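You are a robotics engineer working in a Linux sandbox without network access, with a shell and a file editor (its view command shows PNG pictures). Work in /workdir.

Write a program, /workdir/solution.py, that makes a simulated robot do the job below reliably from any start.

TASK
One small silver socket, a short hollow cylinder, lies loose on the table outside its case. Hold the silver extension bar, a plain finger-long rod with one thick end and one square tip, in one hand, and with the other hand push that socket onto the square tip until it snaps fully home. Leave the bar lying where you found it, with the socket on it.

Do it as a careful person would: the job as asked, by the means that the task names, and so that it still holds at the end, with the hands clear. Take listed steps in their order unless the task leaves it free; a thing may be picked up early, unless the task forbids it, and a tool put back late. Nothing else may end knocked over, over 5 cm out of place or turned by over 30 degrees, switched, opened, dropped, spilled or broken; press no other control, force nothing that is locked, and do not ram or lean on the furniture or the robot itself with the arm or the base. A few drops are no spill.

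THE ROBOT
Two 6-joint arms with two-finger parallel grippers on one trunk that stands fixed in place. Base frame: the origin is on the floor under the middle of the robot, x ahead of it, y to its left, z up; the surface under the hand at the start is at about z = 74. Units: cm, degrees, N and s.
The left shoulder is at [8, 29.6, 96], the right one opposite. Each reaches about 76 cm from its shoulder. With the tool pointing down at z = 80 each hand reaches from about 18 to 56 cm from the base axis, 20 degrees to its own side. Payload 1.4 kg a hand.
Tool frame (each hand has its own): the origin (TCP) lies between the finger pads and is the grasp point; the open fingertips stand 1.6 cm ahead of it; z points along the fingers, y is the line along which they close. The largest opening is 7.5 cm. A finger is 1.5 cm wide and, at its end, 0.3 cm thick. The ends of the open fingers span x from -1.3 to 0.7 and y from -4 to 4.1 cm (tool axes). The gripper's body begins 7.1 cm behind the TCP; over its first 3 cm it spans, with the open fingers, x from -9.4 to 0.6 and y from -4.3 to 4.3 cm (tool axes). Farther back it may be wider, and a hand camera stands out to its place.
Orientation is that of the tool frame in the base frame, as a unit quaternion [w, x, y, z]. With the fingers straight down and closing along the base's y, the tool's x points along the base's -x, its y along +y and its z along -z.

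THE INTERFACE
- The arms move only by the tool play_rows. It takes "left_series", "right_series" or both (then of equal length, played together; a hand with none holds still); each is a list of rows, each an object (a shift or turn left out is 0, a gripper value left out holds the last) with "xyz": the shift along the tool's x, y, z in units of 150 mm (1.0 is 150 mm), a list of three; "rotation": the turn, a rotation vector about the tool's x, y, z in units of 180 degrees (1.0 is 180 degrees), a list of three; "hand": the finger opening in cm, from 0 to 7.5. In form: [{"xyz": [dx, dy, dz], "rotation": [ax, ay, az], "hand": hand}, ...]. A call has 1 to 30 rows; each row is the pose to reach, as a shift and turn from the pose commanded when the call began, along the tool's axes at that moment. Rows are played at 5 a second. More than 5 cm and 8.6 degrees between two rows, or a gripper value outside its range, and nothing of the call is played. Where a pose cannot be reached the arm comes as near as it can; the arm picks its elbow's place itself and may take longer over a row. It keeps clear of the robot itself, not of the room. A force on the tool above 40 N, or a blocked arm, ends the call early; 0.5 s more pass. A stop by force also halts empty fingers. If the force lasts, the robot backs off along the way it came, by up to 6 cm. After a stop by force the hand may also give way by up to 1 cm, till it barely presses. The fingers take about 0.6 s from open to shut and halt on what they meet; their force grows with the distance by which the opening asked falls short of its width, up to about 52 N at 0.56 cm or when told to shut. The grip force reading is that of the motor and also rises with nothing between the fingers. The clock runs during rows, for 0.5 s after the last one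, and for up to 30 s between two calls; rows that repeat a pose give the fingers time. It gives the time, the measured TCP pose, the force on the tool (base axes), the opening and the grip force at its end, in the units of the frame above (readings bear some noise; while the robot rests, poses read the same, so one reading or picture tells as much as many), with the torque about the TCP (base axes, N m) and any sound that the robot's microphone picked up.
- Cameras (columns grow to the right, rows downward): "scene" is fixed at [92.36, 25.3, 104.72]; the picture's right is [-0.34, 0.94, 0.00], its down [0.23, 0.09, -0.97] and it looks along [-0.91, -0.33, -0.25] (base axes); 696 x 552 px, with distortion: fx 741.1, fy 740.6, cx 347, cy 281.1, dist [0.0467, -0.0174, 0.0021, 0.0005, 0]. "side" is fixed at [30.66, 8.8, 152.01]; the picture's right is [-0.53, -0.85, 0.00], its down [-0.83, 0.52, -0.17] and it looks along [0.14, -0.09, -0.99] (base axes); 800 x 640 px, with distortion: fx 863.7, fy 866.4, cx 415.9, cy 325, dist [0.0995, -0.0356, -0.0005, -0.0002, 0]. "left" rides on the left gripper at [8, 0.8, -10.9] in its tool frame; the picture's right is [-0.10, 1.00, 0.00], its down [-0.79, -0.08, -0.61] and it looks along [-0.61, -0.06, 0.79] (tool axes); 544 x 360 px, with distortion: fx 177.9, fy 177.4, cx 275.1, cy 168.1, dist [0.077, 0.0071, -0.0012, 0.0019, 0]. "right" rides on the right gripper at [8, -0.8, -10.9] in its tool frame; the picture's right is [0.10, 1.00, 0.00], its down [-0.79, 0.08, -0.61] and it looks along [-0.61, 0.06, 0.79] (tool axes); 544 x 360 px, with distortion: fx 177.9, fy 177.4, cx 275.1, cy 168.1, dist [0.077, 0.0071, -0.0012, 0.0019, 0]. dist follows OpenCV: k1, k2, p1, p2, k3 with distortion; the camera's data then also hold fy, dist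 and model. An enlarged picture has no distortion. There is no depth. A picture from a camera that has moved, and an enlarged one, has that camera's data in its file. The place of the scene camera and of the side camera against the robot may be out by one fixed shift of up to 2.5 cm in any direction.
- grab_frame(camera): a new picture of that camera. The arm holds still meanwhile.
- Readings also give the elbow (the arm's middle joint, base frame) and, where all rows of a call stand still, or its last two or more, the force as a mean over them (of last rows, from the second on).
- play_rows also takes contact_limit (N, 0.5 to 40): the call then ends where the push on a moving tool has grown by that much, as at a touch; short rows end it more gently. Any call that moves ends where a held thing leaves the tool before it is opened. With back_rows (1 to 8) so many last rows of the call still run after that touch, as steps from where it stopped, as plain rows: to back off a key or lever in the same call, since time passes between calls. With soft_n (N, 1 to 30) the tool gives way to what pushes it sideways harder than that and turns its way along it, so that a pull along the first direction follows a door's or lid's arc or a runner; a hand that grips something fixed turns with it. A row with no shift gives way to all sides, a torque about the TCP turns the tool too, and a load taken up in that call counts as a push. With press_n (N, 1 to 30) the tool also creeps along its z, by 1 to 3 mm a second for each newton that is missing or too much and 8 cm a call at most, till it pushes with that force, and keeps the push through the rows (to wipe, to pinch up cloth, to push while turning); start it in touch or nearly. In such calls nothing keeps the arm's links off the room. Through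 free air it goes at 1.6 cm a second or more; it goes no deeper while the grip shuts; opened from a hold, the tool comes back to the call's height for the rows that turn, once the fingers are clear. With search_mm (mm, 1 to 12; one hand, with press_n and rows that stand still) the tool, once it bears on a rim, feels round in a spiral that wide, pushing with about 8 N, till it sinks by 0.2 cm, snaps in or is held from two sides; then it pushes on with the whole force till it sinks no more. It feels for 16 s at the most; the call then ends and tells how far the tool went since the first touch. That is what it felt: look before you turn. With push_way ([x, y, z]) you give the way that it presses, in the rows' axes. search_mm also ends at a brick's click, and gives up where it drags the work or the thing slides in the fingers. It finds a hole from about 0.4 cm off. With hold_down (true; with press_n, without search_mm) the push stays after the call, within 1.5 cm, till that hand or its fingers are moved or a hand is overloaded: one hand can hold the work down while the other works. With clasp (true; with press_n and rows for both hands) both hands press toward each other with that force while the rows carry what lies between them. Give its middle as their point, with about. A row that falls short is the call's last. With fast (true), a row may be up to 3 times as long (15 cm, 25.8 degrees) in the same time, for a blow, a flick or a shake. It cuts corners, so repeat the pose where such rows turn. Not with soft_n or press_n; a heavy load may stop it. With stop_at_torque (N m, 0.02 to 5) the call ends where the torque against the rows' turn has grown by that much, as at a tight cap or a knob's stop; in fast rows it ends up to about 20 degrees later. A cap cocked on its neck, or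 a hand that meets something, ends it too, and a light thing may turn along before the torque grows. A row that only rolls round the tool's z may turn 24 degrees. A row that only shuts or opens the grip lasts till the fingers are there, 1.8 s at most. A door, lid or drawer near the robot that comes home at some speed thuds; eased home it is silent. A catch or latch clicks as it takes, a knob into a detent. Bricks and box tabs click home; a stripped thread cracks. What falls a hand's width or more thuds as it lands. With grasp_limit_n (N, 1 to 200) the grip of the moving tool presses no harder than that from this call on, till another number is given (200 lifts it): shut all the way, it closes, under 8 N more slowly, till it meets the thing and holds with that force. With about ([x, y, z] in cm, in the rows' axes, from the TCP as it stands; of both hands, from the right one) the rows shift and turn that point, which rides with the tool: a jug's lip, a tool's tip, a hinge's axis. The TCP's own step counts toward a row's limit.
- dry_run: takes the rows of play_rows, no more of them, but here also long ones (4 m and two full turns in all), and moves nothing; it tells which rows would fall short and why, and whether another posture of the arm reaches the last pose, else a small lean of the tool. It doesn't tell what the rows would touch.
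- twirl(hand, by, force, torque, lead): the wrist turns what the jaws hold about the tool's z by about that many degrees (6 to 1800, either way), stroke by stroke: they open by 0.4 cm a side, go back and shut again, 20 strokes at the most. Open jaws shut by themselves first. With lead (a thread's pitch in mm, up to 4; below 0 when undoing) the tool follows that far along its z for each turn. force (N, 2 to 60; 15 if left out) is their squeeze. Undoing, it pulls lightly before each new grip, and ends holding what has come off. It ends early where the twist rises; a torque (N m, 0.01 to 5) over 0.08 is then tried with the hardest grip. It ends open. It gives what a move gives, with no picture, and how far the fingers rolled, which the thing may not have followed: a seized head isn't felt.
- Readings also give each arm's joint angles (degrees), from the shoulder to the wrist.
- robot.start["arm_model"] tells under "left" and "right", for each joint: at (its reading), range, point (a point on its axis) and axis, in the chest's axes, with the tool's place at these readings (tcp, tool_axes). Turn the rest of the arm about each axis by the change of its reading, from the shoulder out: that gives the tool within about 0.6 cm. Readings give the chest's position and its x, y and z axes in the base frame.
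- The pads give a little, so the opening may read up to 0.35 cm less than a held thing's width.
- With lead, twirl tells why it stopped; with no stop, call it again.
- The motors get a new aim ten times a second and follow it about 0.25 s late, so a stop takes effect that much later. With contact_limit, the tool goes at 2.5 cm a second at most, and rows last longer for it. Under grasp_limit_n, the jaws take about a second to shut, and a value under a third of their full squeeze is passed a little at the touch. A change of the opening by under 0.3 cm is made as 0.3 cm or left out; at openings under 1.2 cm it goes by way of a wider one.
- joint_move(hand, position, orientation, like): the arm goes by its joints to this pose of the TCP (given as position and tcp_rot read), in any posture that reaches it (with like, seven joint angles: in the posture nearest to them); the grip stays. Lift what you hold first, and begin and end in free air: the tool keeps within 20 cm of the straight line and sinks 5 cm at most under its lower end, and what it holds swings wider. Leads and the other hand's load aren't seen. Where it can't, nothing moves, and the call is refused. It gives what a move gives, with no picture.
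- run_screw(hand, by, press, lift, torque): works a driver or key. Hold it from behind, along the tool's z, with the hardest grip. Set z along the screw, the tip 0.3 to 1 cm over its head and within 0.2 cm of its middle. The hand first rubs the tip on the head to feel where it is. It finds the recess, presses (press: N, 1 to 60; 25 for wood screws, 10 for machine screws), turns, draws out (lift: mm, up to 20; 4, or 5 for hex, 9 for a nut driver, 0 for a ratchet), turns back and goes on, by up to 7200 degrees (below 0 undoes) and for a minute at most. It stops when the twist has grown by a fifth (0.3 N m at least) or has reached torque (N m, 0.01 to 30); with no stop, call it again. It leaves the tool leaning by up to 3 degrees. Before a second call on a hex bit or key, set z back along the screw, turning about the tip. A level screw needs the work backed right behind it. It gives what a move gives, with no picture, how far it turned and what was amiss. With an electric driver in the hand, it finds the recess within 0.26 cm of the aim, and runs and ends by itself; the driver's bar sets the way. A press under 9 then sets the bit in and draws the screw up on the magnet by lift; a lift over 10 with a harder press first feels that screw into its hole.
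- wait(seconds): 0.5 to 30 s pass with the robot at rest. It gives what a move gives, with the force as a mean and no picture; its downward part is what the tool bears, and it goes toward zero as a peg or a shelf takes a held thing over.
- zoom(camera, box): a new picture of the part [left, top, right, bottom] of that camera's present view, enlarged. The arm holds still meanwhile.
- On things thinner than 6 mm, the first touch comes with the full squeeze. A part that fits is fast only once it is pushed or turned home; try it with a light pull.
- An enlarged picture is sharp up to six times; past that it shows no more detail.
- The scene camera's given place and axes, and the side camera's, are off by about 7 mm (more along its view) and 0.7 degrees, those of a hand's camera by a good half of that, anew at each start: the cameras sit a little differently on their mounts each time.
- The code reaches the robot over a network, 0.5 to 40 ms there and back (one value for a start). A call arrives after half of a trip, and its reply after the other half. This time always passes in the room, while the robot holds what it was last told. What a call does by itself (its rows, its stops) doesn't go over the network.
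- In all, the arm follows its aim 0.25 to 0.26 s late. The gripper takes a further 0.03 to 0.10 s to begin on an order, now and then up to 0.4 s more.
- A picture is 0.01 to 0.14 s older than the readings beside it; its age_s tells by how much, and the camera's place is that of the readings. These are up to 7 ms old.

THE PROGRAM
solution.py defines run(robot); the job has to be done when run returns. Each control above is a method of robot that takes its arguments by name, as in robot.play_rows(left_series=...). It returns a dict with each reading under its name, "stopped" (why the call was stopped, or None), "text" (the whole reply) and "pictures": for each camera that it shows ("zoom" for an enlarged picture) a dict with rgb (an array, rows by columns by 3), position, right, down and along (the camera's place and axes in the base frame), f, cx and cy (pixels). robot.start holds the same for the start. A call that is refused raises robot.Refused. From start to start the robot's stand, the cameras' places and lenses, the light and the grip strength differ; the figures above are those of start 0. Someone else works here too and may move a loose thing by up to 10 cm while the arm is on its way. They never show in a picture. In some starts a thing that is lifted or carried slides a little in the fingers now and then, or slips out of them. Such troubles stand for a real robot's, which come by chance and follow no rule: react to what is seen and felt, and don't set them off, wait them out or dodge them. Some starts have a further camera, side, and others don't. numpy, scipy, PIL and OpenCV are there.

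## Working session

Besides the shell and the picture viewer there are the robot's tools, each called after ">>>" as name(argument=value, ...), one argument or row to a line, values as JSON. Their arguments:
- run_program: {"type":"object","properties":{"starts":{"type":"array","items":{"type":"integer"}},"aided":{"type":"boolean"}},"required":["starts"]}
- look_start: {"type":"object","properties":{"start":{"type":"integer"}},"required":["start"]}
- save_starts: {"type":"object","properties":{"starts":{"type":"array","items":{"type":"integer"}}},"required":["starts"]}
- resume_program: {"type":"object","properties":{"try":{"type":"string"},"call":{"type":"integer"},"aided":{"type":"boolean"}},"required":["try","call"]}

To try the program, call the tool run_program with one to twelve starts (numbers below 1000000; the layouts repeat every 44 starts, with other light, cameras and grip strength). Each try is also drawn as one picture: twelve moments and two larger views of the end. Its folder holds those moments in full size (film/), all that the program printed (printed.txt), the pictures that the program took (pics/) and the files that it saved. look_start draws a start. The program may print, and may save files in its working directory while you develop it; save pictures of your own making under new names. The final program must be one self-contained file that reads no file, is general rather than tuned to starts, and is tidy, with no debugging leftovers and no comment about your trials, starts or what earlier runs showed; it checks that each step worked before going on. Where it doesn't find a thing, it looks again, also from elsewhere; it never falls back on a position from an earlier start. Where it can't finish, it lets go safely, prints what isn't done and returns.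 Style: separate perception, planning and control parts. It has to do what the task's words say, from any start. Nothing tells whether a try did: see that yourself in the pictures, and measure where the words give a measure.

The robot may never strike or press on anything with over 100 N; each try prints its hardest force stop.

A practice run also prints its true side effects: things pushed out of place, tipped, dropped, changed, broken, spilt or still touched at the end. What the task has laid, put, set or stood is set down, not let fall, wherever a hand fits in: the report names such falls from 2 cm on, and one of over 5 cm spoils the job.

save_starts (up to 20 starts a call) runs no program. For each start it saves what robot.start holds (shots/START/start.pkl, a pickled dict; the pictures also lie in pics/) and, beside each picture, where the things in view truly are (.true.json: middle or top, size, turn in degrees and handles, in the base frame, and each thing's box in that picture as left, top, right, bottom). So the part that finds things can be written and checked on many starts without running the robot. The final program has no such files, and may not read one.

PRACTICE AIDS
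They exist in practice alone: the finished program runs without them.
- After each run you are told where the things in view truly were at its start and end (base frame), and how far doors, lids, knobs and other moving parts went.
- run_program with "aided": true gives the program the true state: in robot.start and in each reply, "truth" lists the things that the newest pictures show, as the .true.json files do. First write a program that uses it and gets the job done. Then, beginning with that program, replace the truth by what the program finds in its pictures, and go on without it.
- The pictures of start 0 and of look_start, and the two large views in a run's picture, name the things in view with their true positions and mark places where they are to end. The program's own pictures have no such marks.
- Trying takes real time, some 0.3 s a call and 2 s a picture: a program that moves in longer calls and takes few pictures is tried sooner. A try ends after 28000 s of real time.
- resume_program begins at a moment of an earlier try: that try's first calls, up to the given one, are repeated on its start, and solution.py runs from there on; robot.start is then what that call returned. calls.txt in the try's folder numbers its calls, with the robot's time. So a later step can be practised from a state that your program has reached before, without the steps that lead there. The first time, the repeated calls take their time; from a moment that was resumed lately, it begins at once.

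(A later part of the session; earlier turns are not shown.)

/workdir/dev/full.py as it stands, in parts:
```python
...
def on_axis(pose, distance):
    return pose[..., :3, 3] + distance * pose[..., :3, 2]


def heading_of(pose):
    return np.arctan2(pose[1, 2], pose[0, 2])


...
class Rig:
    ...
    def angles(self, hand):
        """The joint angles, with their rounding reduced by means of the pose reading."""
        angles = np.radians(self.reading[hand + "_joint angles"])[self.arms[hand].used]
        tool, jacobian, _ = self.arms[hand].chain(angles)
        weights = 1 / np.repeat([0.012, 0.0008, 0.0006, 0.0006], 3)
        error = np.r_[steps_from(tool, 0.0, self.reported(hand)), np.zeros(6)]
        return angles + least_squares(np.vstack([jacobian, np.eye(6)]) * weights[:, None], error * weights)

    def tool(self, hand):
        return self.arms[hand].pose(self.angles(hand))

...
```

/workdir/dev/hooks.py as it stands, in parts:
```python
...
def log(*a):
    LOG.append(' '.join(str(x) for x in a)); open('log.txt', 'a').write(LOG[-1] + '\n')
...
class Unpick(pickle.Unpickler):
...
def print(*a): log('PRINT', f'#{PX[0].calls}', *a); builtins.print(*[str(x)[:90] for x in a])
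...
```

View /tmp/a.png

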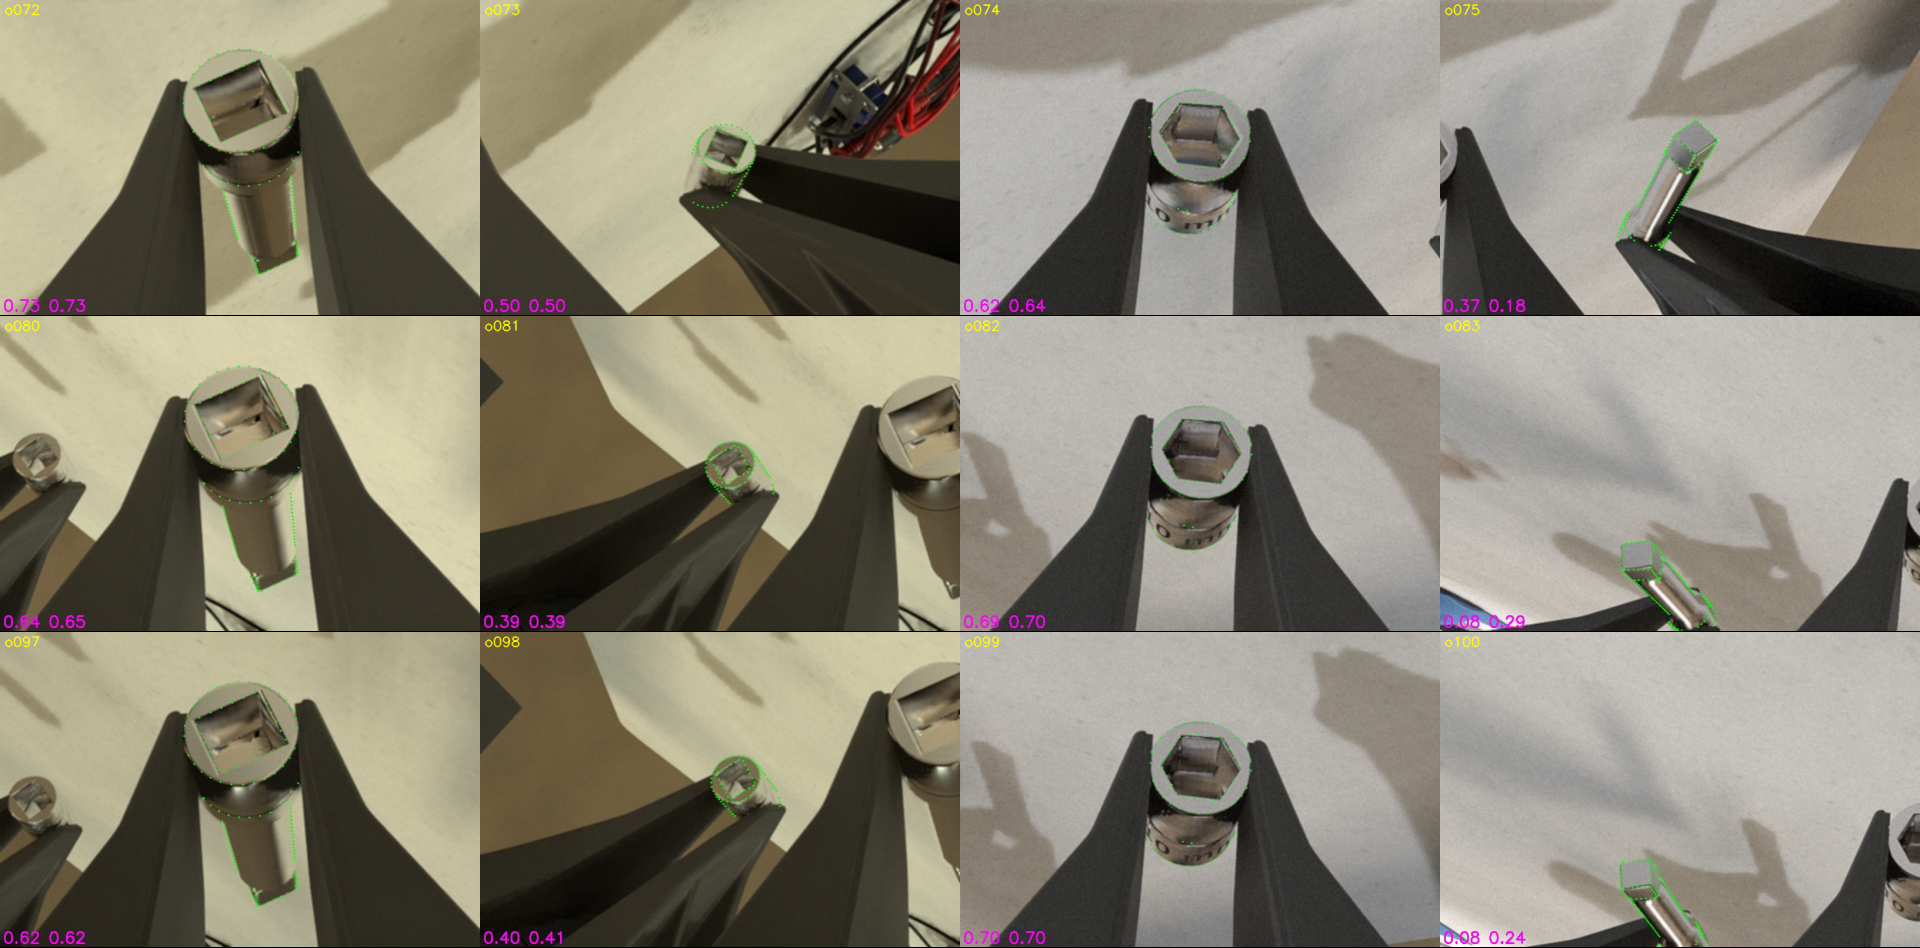

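```bash
cd /workdir/runs/035_start110 && grep truth log.txt | sed -n 31,42p | cut -c1-200; ls *.pkl | head -40; sed -n 1,60p log.txt | cut -c1-160 | grep -v truth; ls /workdir/dev
```

```text
  truth #74 t=96.9 [('ext', [37.7, 3.7, 78.8], -20.0, 93), ('10 ', [43.3, -10.7, 79.4], -25.0, 84)]
  truth #75 t=96.9 [('ext', [37.7, 3.7, 78.8], -20.0, 93), ('10 ', [43.3, -10.7, 79.4], -25.0, 84)]
  truth #80 t=109.3 [('ext', [37.4, 9.1, 78.4], 23.0, 89), ('10 ', [33.7, -6.8, 78.4], 22.0, 89)]
  truth #81 t=109.3 [('ext', [37.4, 9.1, 78.4], 23.0, 89), ('10 ', [33.7, -6.8, 78.4], 22.0, 89)]
  truth #82 t=109.3 [('ext', [37.4, 9.1, 78.4], 23.0, 89), ('10 ', [33.7, -6.8, 78.4], 22.0, 89)]
  truth #83 t=109.3 [('ext', [37.4, 9.1, 78.4], 23.0, 89), ('10 ', [33.7, -6.8, 78.4], 22.0, 89)]
  truth #84 t=109.3 [('ext', [37.5, 9.0, 78.3], 23.0, 89), ('10 ', [33.7, -6.8, 78.4], 22.0, 89)]
  truth #85 t=109.3 [('ext', [37.5, 9.0, 78.3], 23.0, 89), ('10 ', [33.7, -6.8, 78.4], 22.0, 89)]
  truth #86 t=109.3 [('ext', [37.5, 9.0, 78.3], 23.0, 89), ('10 ', [33.7, -6.8, 78.4], 22.0, 89)]
  truth #87 t=109.3 [('ext', [37.5, 9.0, 78.3], 23.0, 89), ('10 ', [33.7, -6.8, 78.4], 22.0, 89)]
  truth #88 t=109.3 [('ext', [37.5, 9.0, 78.3], 23.0, 89), ('10 ', [33.7, -6.8, 78.4], 22.0, 89)]
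  truth #89 t=109.3 [('ext', [37.5, 9.0, 78.3], 23.0, 89), ('10 ', [33.7, -6.8, 78.4], 22.0, 89)]
state_0_take_stock.pkl
state_108_check_hold.pkl
state_108_take_stock.pkl
state_109_check_hold.pkl
state_110_meet.pkl
state_133_engage.pkl
state_138_take_stock.pkl
state_139_check_hold.pkl
state_140_check_hold.pkl
state_141_meet.pkl
state_156_check_hold.pkl
state_156_take_stock.pkl
state_157_check_hold.pkl
state_158_meet.pkl
state_173_check_hold.pkl
state_173_take_stock.pkl
state_174_check_hold.pkl
state_175_meet.pkl
state_190_check_hold.pkl
state_190_take_stock.pkl
state_191_check_hold.pkl
state_192_meet.pkl
state_1_take.pkl
state_207_check_hold.pkl
state_207_take_stock.pkl
state_208_check_hold.pkl
state_209_meet.pkl
state_224_check_hold.pkl
state_224_take_stock.pkl
state_225_check_hold.pkl
state_226_meet.pkl
state_241_check_hold.pkl
state_241_take_stock.pkl
state_242_check_hold.pkl
state_243_meet.pkl
state_258_check_hold.pkl
state_258_take_stock.pkl
state_259_check_hold.pkl
state_260_meet.pkl
state_275_check_hold.pkl
take_stock #0 t=0 
take #1 t=3.8 left
  fit #3 fingers 0.65 roll 0 d [ 0.1   0.2  -0.67] [-0.  -0.  -0.1]
  spots #4 bar [[51.75, -3.25], [59.0, -21.5], [49.0, -10.0]]
  fit #5 bar 0.43 roll 150 d [ 0.09 -0.34  0.9 ] [ 0.3 -0.8 -1. ]
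  fit #5 bar 0.54 roll 60 d [-0.02  0.05  1.  ] [ 2.2  0.6 -3. ]
  fit #5 bar 0.34 roll 60 d [-0.21  0.82 -2.38] [11.4 -5.8  2. ]
  fit #5 bar 0.34 roll 30 d [-0.01  0.17 -0.91] [-2.8 -9.8  7.1]
  fit #6 bar 0.23 roll 0 d [-0.    0.45 -0.29] [10.   3.6  4.9]
  fit #6 bar 0.19 roll 150 d [ 0.21  0.09 -0.5 ] [4.6 1.5 6.7]
  fit #6 bar 0.16 roll 150 d [ 0.17  0.24 -0.04] [-7.  -2.4 11. ]
  fit #6 bar 0.21 roll 60 d [-0.16  0.36  0.78] [-4.5 -2.   7.7]
  fit #7 bar 0.13 roll 120 d [-0.45 -0.05  1.3 ] [  5.7  -4.3 -10.9]
  fit #7 bar 0.11 roll 90 d [-0.1   0.36  0.77] [ 5.6 -0.7  5.4]
  fit #7 bar 0.11 roll 120 d [ 0.32  0.3  -1.42] [-3.  -2.3 -0.6]
  fit #7 bar 0.08 roll 0 d [ 0.32 -0.05 -0.61] [3.3 2.5 8.9]
  fit #8 bar 0.55 roll 60 d [ 0.11 -0.09  0.  ] [ 1.8 -1.2 -1.9]
  fit #8 bar 0.43 roll 60 d [ 0.08 -0.41  0.06] [ 0.3 -0.5 -1.9]
  fit #10 fingers 0.64 roll 0 d [ 0.09  0.19 -0.66] [ 0. -0. -0.]
  fit #11 bar 0.49 roll 75 d [-0.04  0.51  0.11] [ 0.2  1.4 -2.2]
  fit #11 bar 0.38 roll 15 d [-0.08  0.43 -0.01] [ 2.5 -1.7 -7.9]
  fit #11 bar 0.51 roll 165 d [-0.04  0.52  0.08] [ 0.5  0.8 -3.7]
  fit #11 bar 0.37 roll 105 d [-0.08  0.26 -0.33] [ 8.1  0.1 -4.9]
  fit #13 bar 0.60 roll 90 d [0.1  0.15 0.06] [-0.  -1.8 -3.1]
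  fit #13 bar 0.36 roll 0 d [ 0.11  0.4  -0.34] [-1.5 -0.7 -0.7]
  fit #16 bar 0.63 roll 0 d [ 0.07  0.05 -0.05] [ 0.1 -0.1 -0.1]
  fit #19 bar 0.67 roll 0 d [ 0.2  -0.15 -0.25] [ 0.2  0.2 -0.3]
  fit #22 bar 0.67 roll 0 d [ 0.08  0.04 -0.07] [-0.   0.3  0.4]
  fit #31 bar 0.68 roll 0 d [-0.01 -0.01  0.03] [0.  0.1 0.3]
check_hold #34 t=50.1 left
  fit #35 bar 0.70 roll 0 d [-0.04 -0.17  0.16] [-0.  -0.5 -0.3]
  held left [ 0.04 -0.02  0.23] [-0.   0.   0.4] roll 159 0
take #36 t=54.5 right
  fit #38 fingers 0.63 roll 0 d [-0.12  0.33  0.65] [ 0. -0. -0.]
  spots #39 socket [[51.5, -6.25], [58.0, 28.25], [60.75, -20.5]]
  fit #40 socket 0.35 roll 60 d [ 0.13  0.31 -0.62] [-4.7  6.3  1.7]
  fit #40 socket 0.26 roll 0 d [-0.11 -0.04  0.35] [-10.4   8.2  10. ]
  fit #40 socket 0.29 roll 60 d [-0.34 -0.12  0.25] [  4.5 -12.6  -2.5]
  fit #40 socket 0.27 roll 60 d [ 0.19 -0.06  0.11] [ -2.6 -12.5  -2.8]
  fit #41 socket 0.12 roll 0 d [-0.37  0.1  -0.36] [ 0.4 -4.4 -5.5]
  fit #41 socket 0.07 roll 0 d [-0.03  0.14  0.06] [13.3  0.9 -0.3]
  fit #41 socket 0.10 roll 0 d [ 0.39 -0.09  0.48] [ 2.8 -0.2  2.2]
a1.py
a10.py
a11.py
a12.py
a13.py
a14.py
a2.py
a3.pkl
a3.py
a4.py
a5.py
a6.py
a7.py
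a8.pkl
a8.py
a9.py
base.py
batch.py
build.sh
collect.py
cover.py
ctl.py
e1.py
e10.py
e11.py
e12.py
e2.py
e3.py
e4.py
e5.py
e6.py
e7.py
e8.py
e9.py
faults.py
faults_now.py
fit.py
fit2.py
full.py
full_old.py
hooks.py
kin.py
lib.py
m.py
mk.sh
mkfaults.py
pair.py
plot.py
replay.py
res.py
t1.py
t2.py
t3.py
t4.py
t5.py
t6.py
x1.py
x2.py
x3.py
y1.py
z1.py
z2.py
z3.py
```

```bash
cd /workdir && cat dev/replay.py; cat > dev/skew.py <<'P'
import sys,pickle,re,glob,os
src=open('/workdir/dev/full.py').read()+open('/workdir/dev/hooks.py').read()
exec(src)
def load(path):
    return Unpick(open(path,'rb')).load()
for run in sys.argv[1:]:
    tr=dict(pickle.load(open(run+'/trace.pkl','rb')))
    log_=open(run+'/log.txt').read().split('\n')
    truth={}
    for l in log_:
        m=re.match(r'  truth #(\d+) t=\S+ (.*)',l)
        if m: truth[int(m.group(1))]={t[0]:t[1:] for t in eval(m.group(2))}
    meets=sorted(glob.glob(run+'/state_*_meet.pkl'),key=lambda p:int(p.split('_')[-2]))
    job=load(meets[0])[0]; n0=int(meets[0].split('_')[-2])
    for n in sorted(truth):
        if n<=n0 or n>n0+45 or n-1 not in tr or len(truth[n])<2: continue
        job.rig.reading=tr[n-1]
        out=[]
        for th,k in ((job.bar,'ext'),(job.socket,'10 ')):
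            p=job.rig.tool(th.hand)@th.held; c=on_axis(p,th.part.length/2); t=truth[n][k]
            out.append((np.array(t[0])-c, round((t[1]-90-np.degrees(heading_of(p))+90)%180-90,1), round(t[2]-np.degrees(np.arccos(p[2,2])),1), round(np.degrees(heading_of(p))), c))
        builtins.print(run[-8:],n,*out[0][:3],'|',*out[1][:3],'| rel',out[1][0]-out[0][0],np.linalg.norm(out[1][0]-out[0][0]).round(1))
P
python3 dev/skew.py runs/035_start110 runs/035_start105 runs/031_start*
```

```text
"""usage: replay.py RUN [extra.py]: runs the present src on the recorded replies of a run (perception test)"""
import sys, pickle, glob, json, re, os, cv2, numpy as np
run_dir = '/workdir/runs/' + sys.argv[1]; start = re.search(r'start(\d+)', run_dir).group(1)
def picture(f):
    j = json.load(open(f[:-4] + '.json')); j['rgb'] = cv2.imread(f)[..., ::-1].copy(); return j
class Replay:
    Refused = RuntimeError
    def __init__(s):
        s.start = pickle.load(open(f'/workdir/shots/{start}/start.pkl', 'rb'))
        tr = dict(pickle.load(open(run_dir + '/trace.pkl', 'rb'))); zs = iter(sorted(glob.glob(run_dir + '/pics/*zoom.png')))
        n = len(open(run_dir + '/calls.txt').read().strip().split('\n'))
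        s.rec = [tr.get(i) or next(zs, None) for i in range(1, n + 1)]; s.i = 0; s.last = s.start
    def play_rows(s, **k):
        s.skip(); return {**s.last, 'text': '', 'stopped': None}
    def skip(s):
        while s.i < len(s.rec) and isinstance(s.rec[s.i], dict): s.last = s.rec[s.i]; s.i += 1
    def zoom(s, **k):
        s.skip()
        if s.i >= len(s.rec) or s.rec[s.i] is None: raise SystemExit
        s.i += 1; return {**s.last, 'text': '', 'pictures': {'zoom': picture(s.rec[s.i - 1])}}

os.makedirs('/tmp/rp/' + sys.argv[1], exist_ok=True); os.chdir('/tmp/rp/' + sys.argv[1])
for f in glob.glob('*'): os.remove(f)
exec(open('/workdir/dev/full.py').read() + open('/workdir/dev/hooks.py').read())
Rig.settle = lambda *a, **k: None
def _stop(*a, **k): raise SystemExit
Joiner.engage = _stop
for f in sys.argv[2:]: exec(open(f).read())
run(Replay())
start110 72 [0.3  0.16 0.22] -1.2 3.0 | [-0.13 -1.15  0.05] -6.4 -6.1 | rel [-0.44 -1.31 -0.17] 1.4
start110 80 [ 0.21  0.28 -0.35] -3.6 -0.8 | [ 0.01 -2.11 -1.56] -4.2 -1.4 | rel [-0.2  -2.39 -1.21] 2.7
start110 97 [ 0.22  0.23 -0.36] -2.2 -0.5 | [ 0.11 -2.22 -1.6 ] -3.7 -1.1 | rel [-0.11 -2.45 -1.24] 2.7
start105 82 [ 0.21  1.32 -0.57] 1.9 -0.3 | [ 0.33 -0.72  0.34] -6.9 -6.4 | rel [ 0.12 -2.04  0.91] 2.2
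start105 90 [0.29 0.58 0.38] 4.4 2.1 | [ 0.83 -2.12 -2.13] -2.2 -0.8 | rel [ 0.54 -2.69 -2.51] 3.7
start105 97 [0.28 0.6  0.37] 4.4 2.1 | [ 0.81 -1.85 -2.49] -5.1 6.0 | rel [ 0.53 -2.45 -2.87] 3.8
start105 105 [0.26 0.61 0.37] 4.5 2.1 | [ 1.09 -2.19 -2.62] -3.1 1.2 | rel [ 0.84 -2.8  -2.99] 4.2
start105 116 [0.28 0.49 0.38] 3.3 2.5 | [-2.81  2.01 -2.63] -3.8 3.9 | rel [-3.09  1.52 -3.01] 4.6
_start13 76 [0.06 0.77 0.09] 5.8 2.2 | [-0.41 -1.53 -1.85] -2.5 -1.2 | rel [-0.47 -2.3  -1.94] 3.0
_start13 84 [0.1  0.67 0.09] 7.0 2.8 | [-0.21 -1.3  -2.27] -3.2 0.9 | rel [-0.31 -1.97 -2.35] 3.1
_start13 89 [0.07 0.67 0.08] 7.0 2.9 | [ 0.01 -1.32 -2.56] -3.7 2.7 | rel [-0.06 -1.99 -2.64] 3.3
_start13 95 [0.16 0.67 0.08] 7.0 2.9 | [ 0.09 -1.34 -2.66] -3.0 1.2 | rel [-0.08 -2.01 -2.74] 3.4
_start13 107 [0.07 0.58 0.03] 5.5 3.6 | [-3.82  3.07 -3.22] -5.0 3.6 | rel [-3.88  2.49 -3.25] 5.6
_start17 82 [0.39 0.72 0.48] 5.2 1.5 | [ 0.65 -2.   -1.96] -1.1 -0.8 | rel [ 0.27 -2.72 -2.44] 3.7
_start17 89 [0.37 0.73 0.49] 5.3 1.5 | [ 0.79 -1.91 -2.4 ] -3.4 4.6 | rel [ 0.41 -2.65 -2.89] 3.9
_start17 101 [0.36 0.77 0.49] 5.3 1.5 | [ 0.82 -1.97 -2.48] -1.0 -0.0 | rel [ 0.46 -2.74 -2.97] 4.1
_start17 113 [0.32 0.66 0.44] 3.0 1.8 | [-2.9   2.47 -2.61] -2.6 3.7 | rel [-3.23  1.82 -3.05] 4.8
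_start25 79 [-0.25 -0.15  1.01] -0.2 0.8 | [ 0.38 -0.35  0.29] -0.5 -0.2 | rel [ 0.63 -0.2  -0.72] 1.0
_start25 87 [-0.02  0.22 -0.09] -2.3 -1.9 | [ 0.13 -0.81 -0.64] 0.8 0.0 | rel [ 0.15 -1.02 -0.55] 1.2
_start25 92 [-0.03  0.22 -0.09] -2.3 -1.9 | [ 0.37 -0.99 -0.87] 1.4 -3.1 | rel [ 0.4  -1.21 -0.78] 1.5
_start25 101 [-0.04  0.24 -0.1 ] -2.4 -1.9 | [ 0.34 -1.13 -1.08] 1.5 -4.8 | rel [ 0.37 -1.37 -0.98] 1.7
_start25 114 [-0.17  0.11 -0.07] -3.1 -1.6 | [-2.42  3.77 -0.93] 2.8 -2.9 | rel [-2.25  3.65 -0.86] 4.4
_start26 170 [ 0.1   0.85 -0.31] 3.2 4.3 | [ 0.06 -0.52 -0.38] -1.8 0.1 | rel [-0.04 -1.37 -0.07] 1.4
_start26 178 [0.4  0.55 0.06] 6.4 4.0 | [ 0.05 -0.47 -0.37] -1.7 -0.3 | rel [-0.35 -1.02 -0.43] 1.2
_start26 183 [0.39 0.55 0.06] 6.4 4.0 | [ 0.02 -0.6  -0.47] -3.7 6.2 | rel [-0.37 -1.16 -0.54] 1.3
_start26 190 [0.37 0.57 0.06] 6.4 4.0 | [-0.07 -0.49 -0.48] -2.8 4.8 | rel [-0.45 -1.06 -0.54] 1.3
_start26 201 [ 0.27  0.42 -0.07] 5.7 4.4 | [-3.48  4.01 -0.52] -2.6 6.9 | rel [-3.75  3.59 -0.45] 5.2
_start27 80 [0.01 0.26 0.32] 1.6 1.0 | [ 0.4  -0.33 -0.34] 0.9 -1.2 | rel [ 0.39 -0.59 -0.66] 1.0
_start27 88 [-0.04  0.44 -0.09] 1.2 0.3 | [ 0.32 -0.48 -0.56] 2.2 -2.8 | rel [ 0.36 -0.92 -0.47] 1.1
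_start27 93 [-0.06  0.44 -0.09] 1.2 0.3 | [ 0.34 -0.48 -0.6 ] 0.5 2.8 | rel [ 0.4  -0.93 -0.51] 1.1
_start27 105 [ 0.02  0.48 -0.08] 1.3 0.3 | [ 0.29 -0.33 -0.71] 2.6 -0.9 | rel [ 0.26 -0.8  -0.63] 1.1
_start27 116 [-0.16  0.3  -0.07] -0.1 0.2 | [-3.12  4.34 -0.54] 1.2 2.8 | rel [-2.97  4.04 -0.47] 5.0
_start28 86 [0.14 0.19 0.51] -1.2 5.1 | [ 0.51 -0.24  0.29] -1.4 -1.0 | rel [ 0.37 -0.43 -0.22] 0.6
_start28 94 [-0.26  0.2  -0.52] -1.6 0.6 | [ 0.02 -0.74 -0.44] -0.2 0.1 | rel [ 0.28 -0.94  0.08] 1.0
_start28 100 [-0.18  0.22 -0.53] -1.6 0.6 | [ 0.1  -0.85 -0.62] -0.5 0.3 | rel [ 0.29 -1.07 -0.09] 1.1
_start28 105 [-0.19  0.23 -0.53] -1.6 0.6 | [ 0.14 -0.92 -0.64] -1.4 2.6 | rel [ 0.33 -1.15 -0.11] 1.2
_start28 116 [-0.26  0.09 -0.55] -2.5 1.0 | [-2.84  4.18 -0.74] -0.0 4.7 | rel [-2.58  4.1  -0.19] 4.8
_start29 82 [0.17 0.65 0.01] 2.2 2.0 | [ 0.28 -0.51 -0.16] -2.8 -3.3 | rel [ 0.11 -1.15 -0.17] 1.2
_start29 90 [-0.02  0.51 -0.31] 5.9 2.8 | [ 0.2  -0.76 -0.67] -0.7 -0.6 | rel [ 0.22 -1.26 -0.37] 1.3
_start29 95 [-0.03  0.52 -0.31] 5.9 2.8 | [ 0.29 -0.81 -0.83] -2.5 5.4 | rel [ 0.32 -1.33 -0.52] 1.5
_start29 107 [ 0.06  0.44 -0.3 ] 5.9 2.8 | [ 0.32 -0.79 -0.87] -1.3 1.9 | rel [ 0.26 -1.23 -0.57] 1.4
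_start29 118 [-0.06  0.37 -0.31] 4.3 2.6 | [-3.18  3.9  -1.08] -2.4 4.4 | rel [-3.13  3.52 -0.76] 4.8
_start30 121 [ 0.18 -0.55  0.61] -3.4 4.8 | [ 0.25 -0.43  0.01] -1.1 -1.1 | rel [ 0.07  0.12 -0.6 ] 0.6
_start30 129 [-0.1  -0.11 -0.8 ] -8.4 -1.9 | [ 0.21 -0.82 -0.73] 0.1 -1.0 | rel [ 0.31 -0.7   0.07] 0.8
_start30 134 [-0.12 -0.1  -0.79] -8.4 -1.9 | [ 0.35 -0.94 -0.86] 1.7 -4.9 | rel [ 0.47 -0.84 -0.07] 1.0
_start30 146 [-0.11 -0.15 -0.79] -8.3 -1.9 | [ 0.3  -0.88 -1.04] 3.0 -8.6 | rel [ 0.41 -0.73 -0.26] 0.9
_start30 157 [-0.13 -0.26 -0.79] -10.6 -1.2 | [-2.19  4.2  -1.6 ] 2.6 -4.8 | rel [-2.05  4.46 -0.81] 5.0
_start31 83 [0.19 0.69 0.14] 3.4 2.5 | [ 0.13 -0.27 -0.22] -0.3 -1.0 | rel [-0.06 -0.96 -0.37] 1.0
_start31 88 [0.19 0.59 0.14] 3.4 2.5 | [ 0.11 -0.33 -0.34] -2.4 3.5 | rel [-0.07 -0.91 -0.48] 1.0
_start31 96 [0.17 0.6  0.14] 3.4 2.5 | [-0.14 -0.19 -0.36] -2.4 4.8 | rel [-0.31 -0.79 -0.5 ] 1.0
_start31 108 [0.12 0.49 0.15] 2.2 2.3 | [-3.95  4.08 -0.92] -1.9 5.8 | rel [-4.08  3.59 -1.07] 5.5
_start31 124 [ 0.6   1.08 -3.81] 2.4 1.1 | [ 18.88  22.12 -13.52] -51.1 -1.4 | rel [18.28 21.04 -9.7 ] 29.5
_start32 74 [-0.19  0.44  0.53] 0.8 -1.2 | [ 0.32 -0.26  0.01] -2.2 -1.4 | rel [ 0.51 -0.7  -0.52] 1.0
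_start32 82 [0.23 0.45 0.32] 1.1 -0.6 | [ 0.06 -0.4  -0.27] -0.5 0.1 | rel [-0.17 -0.85 -0.59] 1.0
_start32 87 [0.22 0.46 0.32] 1.1 -0.6 | [ 0.03 -0.52 -0.32] -0.9 -1.1 | rel [-0.19 -0.98 -0.64] 1.2
_start32 95 [0.22 0.48 0.32] 1.1 -0.6 | [ 0.09 -0.51 -0.36] -0.9 -1.2 | rel [-0.13 -0.99 -0.67] 1.2
_start32 108 [0.15 0.35 0.24] 1.5 -0.8 | [-2.93  4.63  0.05] -0.0 0.5 | rel [-3.09  4.29 -0.18] 5.3
_start33 117 [-0.03  0.45  0.3 ] 0.9 1.2 | [ 0.29 -0.27  0.32] -0.3 0.6 | rel [ 0.32 -0.72  0.02] 0.8
_start33 125 [0.01 0.52 0.17] 0.2 0.8 | [-0.43 -0.45  0.15] -0.6 0.9 | rel [-0.44 -0.97 -0.02] 1.1
_start33 130 [0.   0.42 0.17] 0.2 0.8 | [-0.35 -0.55  0.09] -0.6 -0.8 | rel [-0.35 -0.97 -0.08] 1.0
_start33 142 [-0.03  0.44  0.17] 0.2 0.9 | [-0.36 -0.54 -0.03] 1.5 -3.4 | rel [-0.33 -0.98 -0.2 ] 1.1
_start33 155 [-0.07  0.34  0.09] -0.6 0.7 | [-3.4   4.62  0.43] 0.6 -0.8 | rel [-3.33  4.28  0.34] 5.4
_start34 125 [ 0.1   1.05 -0.35] 3.5 0.9 | [ 0.49 -0.22  0.14] 2.6 0.7 | rel [ 0.39 -1.27  0.5 ] 1.4
_start34 142 [ 0.01  0.73 -0.12] 7.4 4.3 | [ 0.18 -0.22 -0.  ] 3.1 0.5 | rel [ 0.17 -0.95  0.12] 1.0
_start34 150 [ 0.1   0.7  -0.24] 10.8 4.3 | [ 0.04 -0.17  0.11] 3.8 -0.6 | rel [-0.07 -0.87  0.35] 0.9
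_start34 155 [ 0.1   0.7  -0.24] 10.8 4.2 | [ 0.08 -0.1   0.03] 1.2 8.7 | rel [-0.02 -0.8   0.27] 0.8
_start34 162 [ 0.09  0.72 -0.24] 10.8 4.3 | [ 0.19 -0.35 -0.  ] 1.4 9.2 | rel [ 0.1  -1.07  0.23] 1.1
```

```bash
cd /workdir && cat > dev/skew2.py <<'P'
import sys,pickle,re,glob,os
src=open('/workdir/dev/full.py').read()+open('/workdir/dev/hooks.py').read()
exec(src)
def load(path):
    return Unpick(open(path,'rb')).load()
for run in sys.argv[1:]:
    tr=dict(pickle.load(open(run+'/trace.pkl','rb')))
    log_=open(run+'/log.txt').read().split('\n')
    truth={}
    for l in log_:
        m=re.match(r'  truth #(\d+) t=\S+ (.*)',l)
        if m: truth[int(m.group(1))]={t[0]:t[1:] for t in eval(m.group(2))}
    meets=sorted(glob.glob(run+'/state_*_meet.pkl'),key=lambda p:int(p.split('_')[-2]))
    if not meets: continue
    job=load(meets[0])[0]; n0=int(meets[0].split('_')[-2]); k_=0
    for n in sorted(truth):
        if n<=n0 or n>n0+14 or n-1 not in tr or len(truth[n])<2: continue
        job.rig.reading=tr[n-1]
        out=[]
        for th,k in ((job.bar,'ext'),(job.socket,'10 ')):
            p=job.rig.tool(th.hand)@th.held; c=on_axis(p,th.part.length/2); t=truth[n][k]
            out.append(np.array(t[0])-c)
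        builtins.print(run[-8:],n,out[0].round(1),np.degrees(job.rig.angles('left')).round().astype(int),'|',out[1].round(1),np.degrees(job.rig.angles('right')).round().astype(int),np.linalg.norm(out[1]-out[0]).round(1))
P
python3 dev/skew2.py runs/035_start110 runs/035_start105 runs/031_start* runs/032_start* runs/033_start*; python3 -c "
import pickle
d=pickle.load(open('/workdir/shots/0/start.pkl','rb'));print(d['arm_model']['right'])"
```

```text
start110 72 [0.3 0.2 0.2] [ 30  21 135 -10  64 -78] | [-0.1 -1.2  0. ] [ 16  46  84  47  51 -48] 1.4
start110 80 [ 0.2  0.3 -0.4] [ 12  46  97  49  39 -44] | [ 0.  -2.1 -1.6] [ 35  16 136   0  62 -81] 2.7
start105 82 [ 0.2  1.3 -0.6] [ 37  22 138 -17  63 -80] | [ 0.3 -0.7  0.3] [  8  43  98  47  43 -46] 2.2
start105 90 [0.3 0.6 0.4] [ -1  39 107  48  43 -51] | [ 0.8 -2.1 -2.1] [ 44  26 136 -26  65 -80] 3.7
_start13 76 [0.1 0.8 0.1] [  9  35 108  40  47 -47] | [-0.4 -1.5 -1.9] [ 40  21 130   0  65 -72] 3.0
_start13 84 [0.1 0.7 0.1] [  4  46  98  52  39 -48] | [-0.2 -1.3 -2.3] [ 38  23 140 -25  63 -81] 3.1
_start17 82 [0.4 0.7 0.5] [  4  42 104  50  39 -48] | [ 0.7 -2.  -2. ] [ 40  21 140 -21  62 -83] 3.7
_start17 89 [0.4 0.7 0.5] [  5  42 104  50  39 -48] | [ 0.8 -1.9 -2.4] [ 43  32 117 -15  60 -83] 3.9
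_start25 79 [-0.3 -0.2  1. ] [ 37  22 133  -7  66 -74] | [ 0.4 -0.4  0.3] [ 12  40  97  44  50 -50] 1.0
_start25 87 [-0.   0.2 -0.1] [ 13  47  94  53  39 -45] | [ 0.1 -0.8 -0.6] [ 34  15 135   4  61 -80] 1.2
_start26 170 [ 0.1  0.9 -0.3] [  9  38 101  41  53 -53] | [ 0.1 -0.5 -0.4] [ 40  25 129  -8  68 -71] 1.4
_start26 178 [0.4 0.5 0.1] [  5  44 103  51  38 -48] | [ 0.  -0.5 -0.4] [ 40  19 138 -11  63 -81] 1.2
_start27 80 [0.  0.3 0.3] [ 29  17 134  10  62 -76] | [ 0.4 -0.3 -0.3] [ 21  49  88  46  45 -43] 1.0
_start27 88 [-0.   0.4 -0.1] [  6  42 104  48  41 -48] | [ 0.3 -0.5 -0.6] [ 40  20 136 -10  63 -79] 1.1
_start28 86 [0.1 0.2 0.5] [ 32  20 145 -23  60 -88] | [ 0.5 -0.2  0.3] [ 10  52  90  55  35 -45] 0.6
_start28 94 [-0.3  0.2 -0.5] [ 12  39 107  41  42 -42] | [ 0.  -0.7 -0.4] [ 37  15 137  -1  62 -80] 1.0
_start29 82 [0.2 0.6 0. ] [ 29  17 133  11  61 -76] | [ 0.3 -0.5 -0.2] [ 21  49  89  45  45 -43] 1.2
_start29 90 [-0.   0.5 -0.3] [ 13  51  86  55  39 -44] | [ 0.2 -0.8 -0.7] [ 32  18 141 -12  60 -83] 1.3
_start30 121 [ 0.2 -0.6  0.6] [ 37  23 131  -6  65 -76] | [ 0.3 -0.4  0. ] [ 10  41  98  43  48 -49] 0.6
_start30 129 [-0.1 -0.1 -0.8] [ 15  43  98  45  41 -41] | [ 0.2 -0.8 -0.7] [ 33  14 139   0  60 -82] 0.8
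_start31 83 [0.2 0.7 0.1] [  5  45  97  51  40 -49] | [ 0.1 -0.3 -0.2] [ 37  25 141 -28  61 -85] 1.0
_start31 88 [0.2 0.6 0.1] [  5  45  97  51  40 -49] | [ 0.1 -0.3 -0.3] [ 38  39 114 -16  60 -83] 1.0
_start32 74 [-0.2  0.4  0.5] [ 34  26 143 -34  63 -85] | [ 0.3 -0.3  0. ] [  8  49  88  55  40 -46] 1.0
_start32 82 [0.2 0.5 0.3] [ 15  44  96  48  43 -43] | [ 0.1 -0.4 -0.3] [ 33  15 139  -2  61 -80] 1.0
_start33 117 [-0.   0.4  0.3] [ 33  20 144 -22  61 -88] | [ 0.3 -0.3  0.3] [ 11  50  92  52  38 -44] 0.8
_start33 125 [0.  0.5 0.2] [  6  43  95  49  47 -52] | [-0.4 -0.5  0.2] [ 39  27 132 -18  66 -79] 1.1
_start34 125 [ 0.1  1.  -0.4] [ 31  21 132  -1  64 -74] | [ 0.5 -0.2  0.1] [ 17  47  86  45  47 -50] 1.4
_start35 88 [-0.   0.   0.6] [ 35  21 135  -7  64 -77] | [ 0.3 -0.5  0.2] [ 13  43  96  45  47 -47] 0.8
_start35 96 [-0.1  0.4 -0.2] [  3  37 108  46  46 -53] | [ 0.5 -1.4 -1.4] [ 44  24 131 -11  66 -74] 2.3
_start36 82 [0.1 0.5 0. ] [ 14  48  91  50  40 -40] | [-0.2  0.   0.2] [ 31  16 138  -3  61 -83] 0.6
_start36 87 [0.1 0.5 0. ] [ 14  48  91  50  40 -40] | [-0.2 -0.   0.1] [ 31  36 111   4  58 -84] 0.6
_start36 92 [ 0.1  0.5 -0.1] [ 14  48  91  50  40 -40] | [-0.1 -0.1  0.1] [ 34  36 111   2  59 -80] 0.7
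_start37 82 [-0.2  0.3  1. ] [ 28  23 144 -27  60 -88] | [ 0.4 -0.4  0.4] [ 13  53  81  55  41 -41] 1.1
_start37 90 [-0.   0.4 -0.1] [ 11  45  95  50  42 -46] | [-0.1 -0.8 -0.5] [ 35  18 139 -10  62 -80] 1.2
_start38 144 [0.5 0.6 0.2] [  9  38 104  44  46 -47] | [ 0.6 -1.8 -1.7] [ 39  19 133  -2  64 -76] 3.1
_start38 152 [0.8 0.7 0.3] [ 10  52  89  56  33 -42] | [ 0.5 -1.4 -1.9] [ 31  18 140 -11  58 -90] 3.0
_start39 271 [0.2 0.6 0.2] [  7  43 103  48  39 -46] | [ 0.1 -0.4 -0.1] [ 39  17 138  -9  62 -81] 1.0
_start39 276 [0.2 0.6 0.2] [  7  43 103  48  39 -46] | [ 0.  -0.4 -0.2] [ 39  35 113  -5  61 -84] 1.1
_start40 84 [ 0.1  0.7 -0.1] [ 32  20 135  -4  64 -77] | [0.2 0.  0.1] [ 17  45  89  47  51 -47] 0.7
_start40 92 [0.3 0.4 0.1] [ 11  45  95  50  42 -47] | [-0.1  0.2  0.5] [ 36  17 139 -10  65 -79] 0.6
_start42 304 [-0.   0.4  0.6] [ 17  37 106  38  45 -43] | [-0.3 -0.7 -0.3] [ 35  15 133  12  62 -75] 1.5
_start42 309 [-0.   0.4  0.6] [ 17  37 106  38  45 -43] | [-0.3 -0.9 -0.5] [ 38  32 108  18  63 -80] 1.7
_start43 250 [-0.1  0.7  0.1] [ 11  42 105  44  38 -41] | [-0.3 -1.  -0.5] [ 37  15 140  -6  61 -83] 1.8
_start43 258 [-0.3  0.9  0.1] [ 33  25 140 -27  62 -83] | [ 0.3 -0.5  0.7] [ 12  47  87  51  47 -46] 1.6
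_start44 259 [-0.2  0.6  0.3] [ 34  23 137 -15  63 -83] | [ 0.4 -0.3  0.2] [ 10  50  87  53  42 -47] 1.1
_start44 265 [-0.2  0.6  0.3] [ 34  23 137 -15  63 -83] | [ 0.2 -0.6 -0.1] [ 23  36 113  27  42 -28] 1.3
_start36 85 [0.  0.6 0.1] [ 36  20 132   4  63 -74] | [ 0.3 -0.1  0.1] [ 14  42 100  42  46 -46] 0.7
_start36 93 [ 0.1  0.5 -0.1] [ 11  41 105  44  40 -41] | [-0.1  0.   0.2] [ 36  16 136  -1  61 -82] 0.7
_start41 132 [ 0.2  0.4 -0.2] [  3  38 109  46  43 -50] | [ 0.1 -0.7 -0.5] [ 44  22 136 -16  66 -77] 1.1
_start41 137 [ 0.2  0.4 -0.2] [  3  38 109  46  43 -50] | [ 0.2 -0.7 -0.8] [ 45  36 115 -14  68 -76] 1.2
_start44 252 [-0.2  0.5  0.4] [ 34  28 133 -22  66 -76] | [ 0.  -0.3  0. ] [ 12  42  88  45  54 -51] 1.0
_start44 260 [0.1 0.5 0.2] [  8  40 101  45  46 -48] | [ 0.1 -0.9 -0.6] [ 39  23 135 -15  64 -77] 1.6
_start46 179 [-0.4  0.4  0.9] [ 33  23 143 -28  64 -84] | [ 0.6 -0.4  0.4] [ 11  50  82  56  44 -48] 1.3
_start46 184 [-0.4  0.4  0.9] [ 33  23 143 -28  64 -84] | [ 0.4 -0.6  0.3] [ 25  35 113  26  45 -29] 1.3
_start47 247 [ 0.5  0.6 -0.4] [ 29  19 145 -21  59 -89] | [ 0.4 -0.4  0.1] [ 14  55  83  56  37 -43] 1.1
_start47 255 [ 0.1  0.5 -0.6] [ 13  45  96  49  43 -47] | [-0.  -0.6 -0.4] [ 36  16 138  -5  65 -77] 1.1
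3_start5 186 [0.6 1.1 0.5] [ 12  43  97  47  45 -48] | [-0.3 -0.1  0.4] [ 37  19 133  -2  64 -77] 1.4
3_start5 194 [0.8 1.1 0.7] [ 12  55  82  58  36 -43] | [-0.3 -0.2  0.5] [ 29  19 146 -24  59 -89] 1.7
3_start6 311 [ 0.1  0.8 -0.1] [ 40  25 129  -8  67 -71] | [ 0.1 -0.   0.3] [ 10  36 103  39  52 -50] 0.9
3_start6 319 [0.2 0.6 0.3] [  2  36 112  44  43 -48] | [-0.2 -0.   0.3] [ 43  22 136 -16  62 -79] 0.8
3_start7 172 [ 0.4  0.1 -0.1] [ 11  50  89  54  38 -43] | [ 0.5 -0.7 -1.3] [ 31  18 141 -15  60 -86] 1.4
3_start7 180 [ 0.3  0.3 -0.2] [ 34  21 140 -18  62 -83] | [ 0.5 -0.2  0. ] [ 10  45  95  48  43 -45] 0.6
3_start8 472 [-0.1  0.6  0.5] [  4  28 118  35  52 -52] | [ 0.4 -0.5 -0.3] [ 46  25 127  -3  67 -69] 1.4
3_start8 480 [0.1 0.7 0.3] [ 15  50  91  52  36 -41] | [ 0.2 -0.3 -0.2] [ 31  12 143  -7  60 -84] 1.2
{'at': [24.09, 25.89, 0.0, 86.03, 67.79, 89.56, 24.03], 'range': [[-148.0, 173.0], [-88.0, 118.0], [0.0, 0.0], [2.0, 175.0], [-88.0, 88.0], [2.0, 178.0], [-118.0, 118.0]], 'point': [[6.0, -30.0, -4.09], [7.82, -29.18, 0.0], [7.82, -29.18, 0.0], [18.35, -24.48, 23.75], [41.14, -14.28, 20.17], [44.78, -12.66, 12.79], [41.18, -14.24, 9.24]], 'axis': [[0.0, 0.0, 1.0], [-0.4082, 0.9129, 0.0], [0.0, 0.0, 0.0], [-0.4082, 0.9129, 0.0], [-0.4082, 0.9129, 0.0], [-0.9129, -0.4082, -0.005], [0.0014, 0.0091, -1.0]], 'slides': [False, False, False, False, False, False, False], 'tcp': [36.8, -14.12, -3.87], 'tool_axes': [[-1.0, -0.001, -0.0014], [-0.001, 1.0, 0.0091], [0.0014, 0.0091, -1.0]]}
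```

```bash
cd /workdir/runs/035_start110 && grep -v truth log.txt | awk '/^meet #110/{c=1} c' | cut -c1-220 | head -90; grep -n "blocked" log.txt | cut -c1-400
```

```text
meet #110 t=117.3 
  fit #114 bar 0.68 roll 0 d [-0.01  0.   -0.02] [0.2 0.4 0.7]
  fit #114 bar 0.68 roll 0 d [-0.01  0.   -0.02] [0.2 0.5 0.8]
  fit #116 socket 0.64 roll 0 d [0.   0.   0.02] [ 0.3 -0.4 -1.4]
  fit #116 socket 0.64 roll 0 d [0.   0.   0.02] [ 0.3 -0.3 -1.6]
  fit #115 socket 0.51 roll 0 d [ 0.57 -0.57  2.09] [-1.8 -1.4 -6. ]
  fit #117 bar 0.11 roll 0 d [0.06 0.7  0.87] [-0.9  2.7 -2.9]
  fit #117 bar 0.30 roll 0 d [-2.55  3.45  2.48] [-0.1 -0.6 -7.9]
  fit #115 socket 0.51 roll 0 d [ 0.56 -0.57  2.12] [-1.8 -1.5 -5.9]
 look #117 [-7.68  5.23  5.55] [-0.2  0.4 -0.8] -> [-8.58  4.47  7.36] [-0.5  2.1 -6.3]
  fit #120 bar 0.62 roll 0 d [-0.  0.  0.] [ 0.   0.  -0.1]
  fit #120 bar 0.62 roll 0 d [-0.  0.  0.] [ 0.   0.  -0.1]
  fit #122 socket 0.60 roll 0 d [-0. -0.  0.] [-0.  -0.2 -0.8]
  fit #122 socket 0.60 roll 0 d [-0.   -0.    0.01] [-0.  -0.5 -1.6]
  fit #121 socket 0.48 roll 0 d [ 0.   -0.34 -0.14] [ 0.1 -1.2 -1.1]
  fit #123 bar 0.39 roll 0 d [-0.06  0.3   0.41] [-1.   0.  -2.3]
  fit #123 bar 0.41 roll 0 d [-0.26  0.39  0.35] [-0.8 -1.4 -2.9]
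  fit #121 socket 0.47 roll 0 d [-0.1  -0.23 -0.21] [ 0.5 -0.5  0.1]
 look #123 [-0.24  0.01  4.04] [ 0.2  0.2 -0.3] -> [-0.5  -0.18  4.24] [-1.   0.2 -2.4]
  fit #132 bar 0.62 roll 0 d [ 0.    0.01 -0.01] [-0.2  0.2 -0.2]
  fit #132 bar 0.62 roll 0 d [ 0.    0.01 -0.  ] [-0.3  0.2 -0.4]
  fit #133 socket 0.55 roll 0 d [-0. -0. -0.] [-0.1 -0.2 -0.1]
  fit #133 socket 0.55 roll 0 d [-0.   -0.    0.01] [-0.1 -0.4 -0.6]
  fit #132 socket 0.50 roll 0 d [-0.11 -0.06 -0.1 ] [ 0.1 -0.3 -1.1]
  fit #133 bar 0.29 roll 0 d [-0.15  0.1   0.24] [ 0.1 -0.3 -0.6]
  fit #133 bar 0.31 roll 0 d [-0.16 -0.02  0.  ] [ 0.1 -0.6 -0.9]
  fit #132 socket 0.50 roll 0 d [-0.11 -0.06 -0.1 ] [ 0.1 -0.3 -1.1]
 look #133 [0.14 0.   1.53] [-1.5  0.6 -1.4] -> [0.03 0.08 1.41] [-1.3  0.2 -2.2]
  pressing from [0.03 0.08 1.41] [-1.3  0.2 -2.2]
engage #133 t=138.8 
  press #134 F [0.  0.  2.5] trim [-0.03 -0.08 -1.41] -> [-0.81  0.09 -0.72] [-6.2  8.8 -1.8]
  press #135 F [0.  0.  2.5] trim [ 0.93  0.12 -1.41] -> [-0.08  0.3  -0.7 ] [-6.3  9.  -2.1]
  press #136 F [0.  0.  2.5] trim [ 1.27  0.13 -1.41] -> [ 0.55  0.43 -0.83] [-6.1  8.9 -1.9]
  press #137 F [1.2 1.2 2.5] trim [ 1.27  0.13 -1.41] -> [ 0.1  -0.19 -0.97] [-6.6  8.8 -1.5]
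#138 t=159.0 stopped in row 17 (right hand): the arm was blocked; the commanded pose is now the measured one ['stops so far: 1', 'stopped in row 17 (right hand): the arm was blocked; the commanded pose is now the measure
PRINT #138 Setback: stopped in row 17 (right hand): the arm was blocked
take_stock #138 t=159.0 
#139 t=160.9 None ['stops so far: 1']
  press #139 F [0. 0. 8.] trim [ 1.27  0.13 -1.41] -> [ 0.07 -0.05  0.16] [8.2 0.6 0. ]
check_hold #139 t=160.9 left
  fit #140 bar 0.58 roll 0 d [ 0.   -0.03  0.01] [ 0.3 -0.2 -0.6]
  held left [ 0.03 -0.01  0.23] [-0.   0.8  0.4] roll 158 0
check_hold #140 t=160.9 right
  fit #141 socket 0.55 roll 0 d [-0.01 -0.    0.03] [ 0.1 -0.7 -0.9]
  held right [-0.03  0.01  0.09] [ 0.  -0.2  0.5] roll 179 0
meet #141 t=160.9 
#142 t=164.1 None ['stops so far: 1']
#143 t=165.8 None ['stops so far: 1']
#144 t=167.1 None ['stops so far: 1']
  fit #145 bar 0.64 roll 0 d [0.01 0.   0.02] [-0.2 -0.5 -1.4]
  fit #145 bar 0.64 roll 0 d [0.   0.   0.03] [-0.3 -0.6 -1.8]
  fit #147 socket 0.70 roll 0 d [-0.   -0.   -0.03] [ 0.3  0.1 -0.2]
  fit #147 socket 0.70 roll 0 d [-0.   -0.   -0.04] [0.2 0.4 0.3]
  fit #146 socket 0.41 roll 0 d [ 0.2  -0.2   1.91] [ 0.2 -0.5 -2.3]
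  fit #148 bar 0.13 roll 0 d [-0.65  1.08  0.08] [ 0.2 -0.9 -6.4]
  fit #148 bar 0.31 roll 0 d [-1.93  3.03  2.21] [ 0.9 -0.4 -5. ]
  fit #146 socket 0.41 roll 0 d [ 0.2  -0.21  1.95] [ 0.2 -0.8 -2.8]
  fit #149 bar 0.64 roll 0 d [-0.   -0.    0.01] [0.1 0.1 0.1]
  fit #149 bar 0.64 roll 0 d [-0. -0. -0.] [0.1 0.1 0.4]
  fit #151 socket 0.70 roll 0 d [-0. -0.  0.] [-0.   0.1  0.2]
  fit #151 socket 0.70 roll 0 d [-0. -0.  0.] [-0.1  0.2  0.4]
  fit #150 socket 0.43 roll 0 d [ 0.2  -0.21  1.95] [-0.1 -1.4 -4.2]
  fit #152 bar 0.15 roll 0 d [-0.49  0.76  0.15] [ 0.6 -0.6 -4.5]
  fit #152 bar 0.35 roll 0 d [-1.97  3.02  2.28] [ 0.6 -0.2 -4.7]
  fit #150 socket 0.07 roll 0 d [ 0.21 -0.29 -0.03] [0.3 0.7 1.7]
  fit #153 bar 0.64 roll 0 d [-0.  0.  0.] [-0.  -0.  -0.1]
  fit #153 bar 0.64 roll 0 d [-0.    0.    0.01] [-0.1 -0.1 -0.3]
  fit #155 socket 0.71 roll 0 d [-0. -0. -0.] [-0.  0.  0.]
  fit #155 socket 0.71 roll 0 d [-0. -0. -0.] [-0.   0.1  0.1]
  fit #154 socket 0.41 roll 0 d [ 0.21 -0.19  1.88] [-0.4 -1.  -4.6]
  fit #156 bar 0.26 roll 0 d [-0.75  1.58  1.03] [-1.6  0.4 -7.6]
  fit #156 bar 0.33 roll 0 d [-1.99  3.01  2.32] [ 0.6 -0.  -4. ]
  fit #154 socket 0.41 roll 120 d [ 0.35 -0.16  1.16] [-2.   5.2  1.5]
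 look #156 [-7.57  4.84  5.06] [ 1.2  0.1 -1.1] -> [-7.71  4.65  5.05] [1.  0.2 0.2]
PRINT #156 Setback: the two parts are not seen together
take_stock #156 t=167.1 
check_hold #156 t=167.1 left
  fit #157 bar 0.61 roll 0 d [-0. -0. -0.] [-0.1 -0.3 -0.9]
  held left [ 0.01 -0.01  0.25] [-0.   0.7  0.3] roll 156 0
check_hold #157 t=167.1 right
  fit #158 socket 0.65 roll 0 d [-0.    0.   -0.02] [-0.1  0.3  0.8]
  held right [-0.    0.01  0.05] [-0.   0.   0.3] roll -180 0
meet #158 t=167.1 
#159 t=173.2 None ['stops so far: 1']
#160 t=174.3 None ['stops so far: 1']
#161 t=175.7 None ['stops so far: 1']
  fit #162 bar 0.64 roll 0 d [-0.    0.    0.03] [0.  0.3 0.8]
  fit #162 bar 0.64 roll 0 d [-0.    0.    0.02] [0.  0.3 0.7]
  fit #164 socket 0.69 roll 0 d [-0.   -0.    0.03] [-0.  -0.3 -0.4]
  fit #164 socket 0.69 roll 0 d [-0.   -0.    0.03] [-0.  -0.3 -0.4]
251:#138 t=159.0 stopped in row 17 (right hand): the arm was blocked; the commanded pose is now the measured one ['stops so far: 1', 'stopped in row 17 (right hand): the arm was blocked; the commanded pose is now the measured one']
252:PRINT #138 Setback: stopped in row 17 (right hand): the arm was blocked
731:#303 t=267.9 stopped in row 17 (right hand): the arm was blocked; the commanded pose is now the measured one ['stops so far: 2', 'stopped in row 17 (right hand): the arm was blocked; the commanded pose is now the measured one']
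732:PRINT #303 Setback: stopped in row 17 (right hand): the arm was blocked
```

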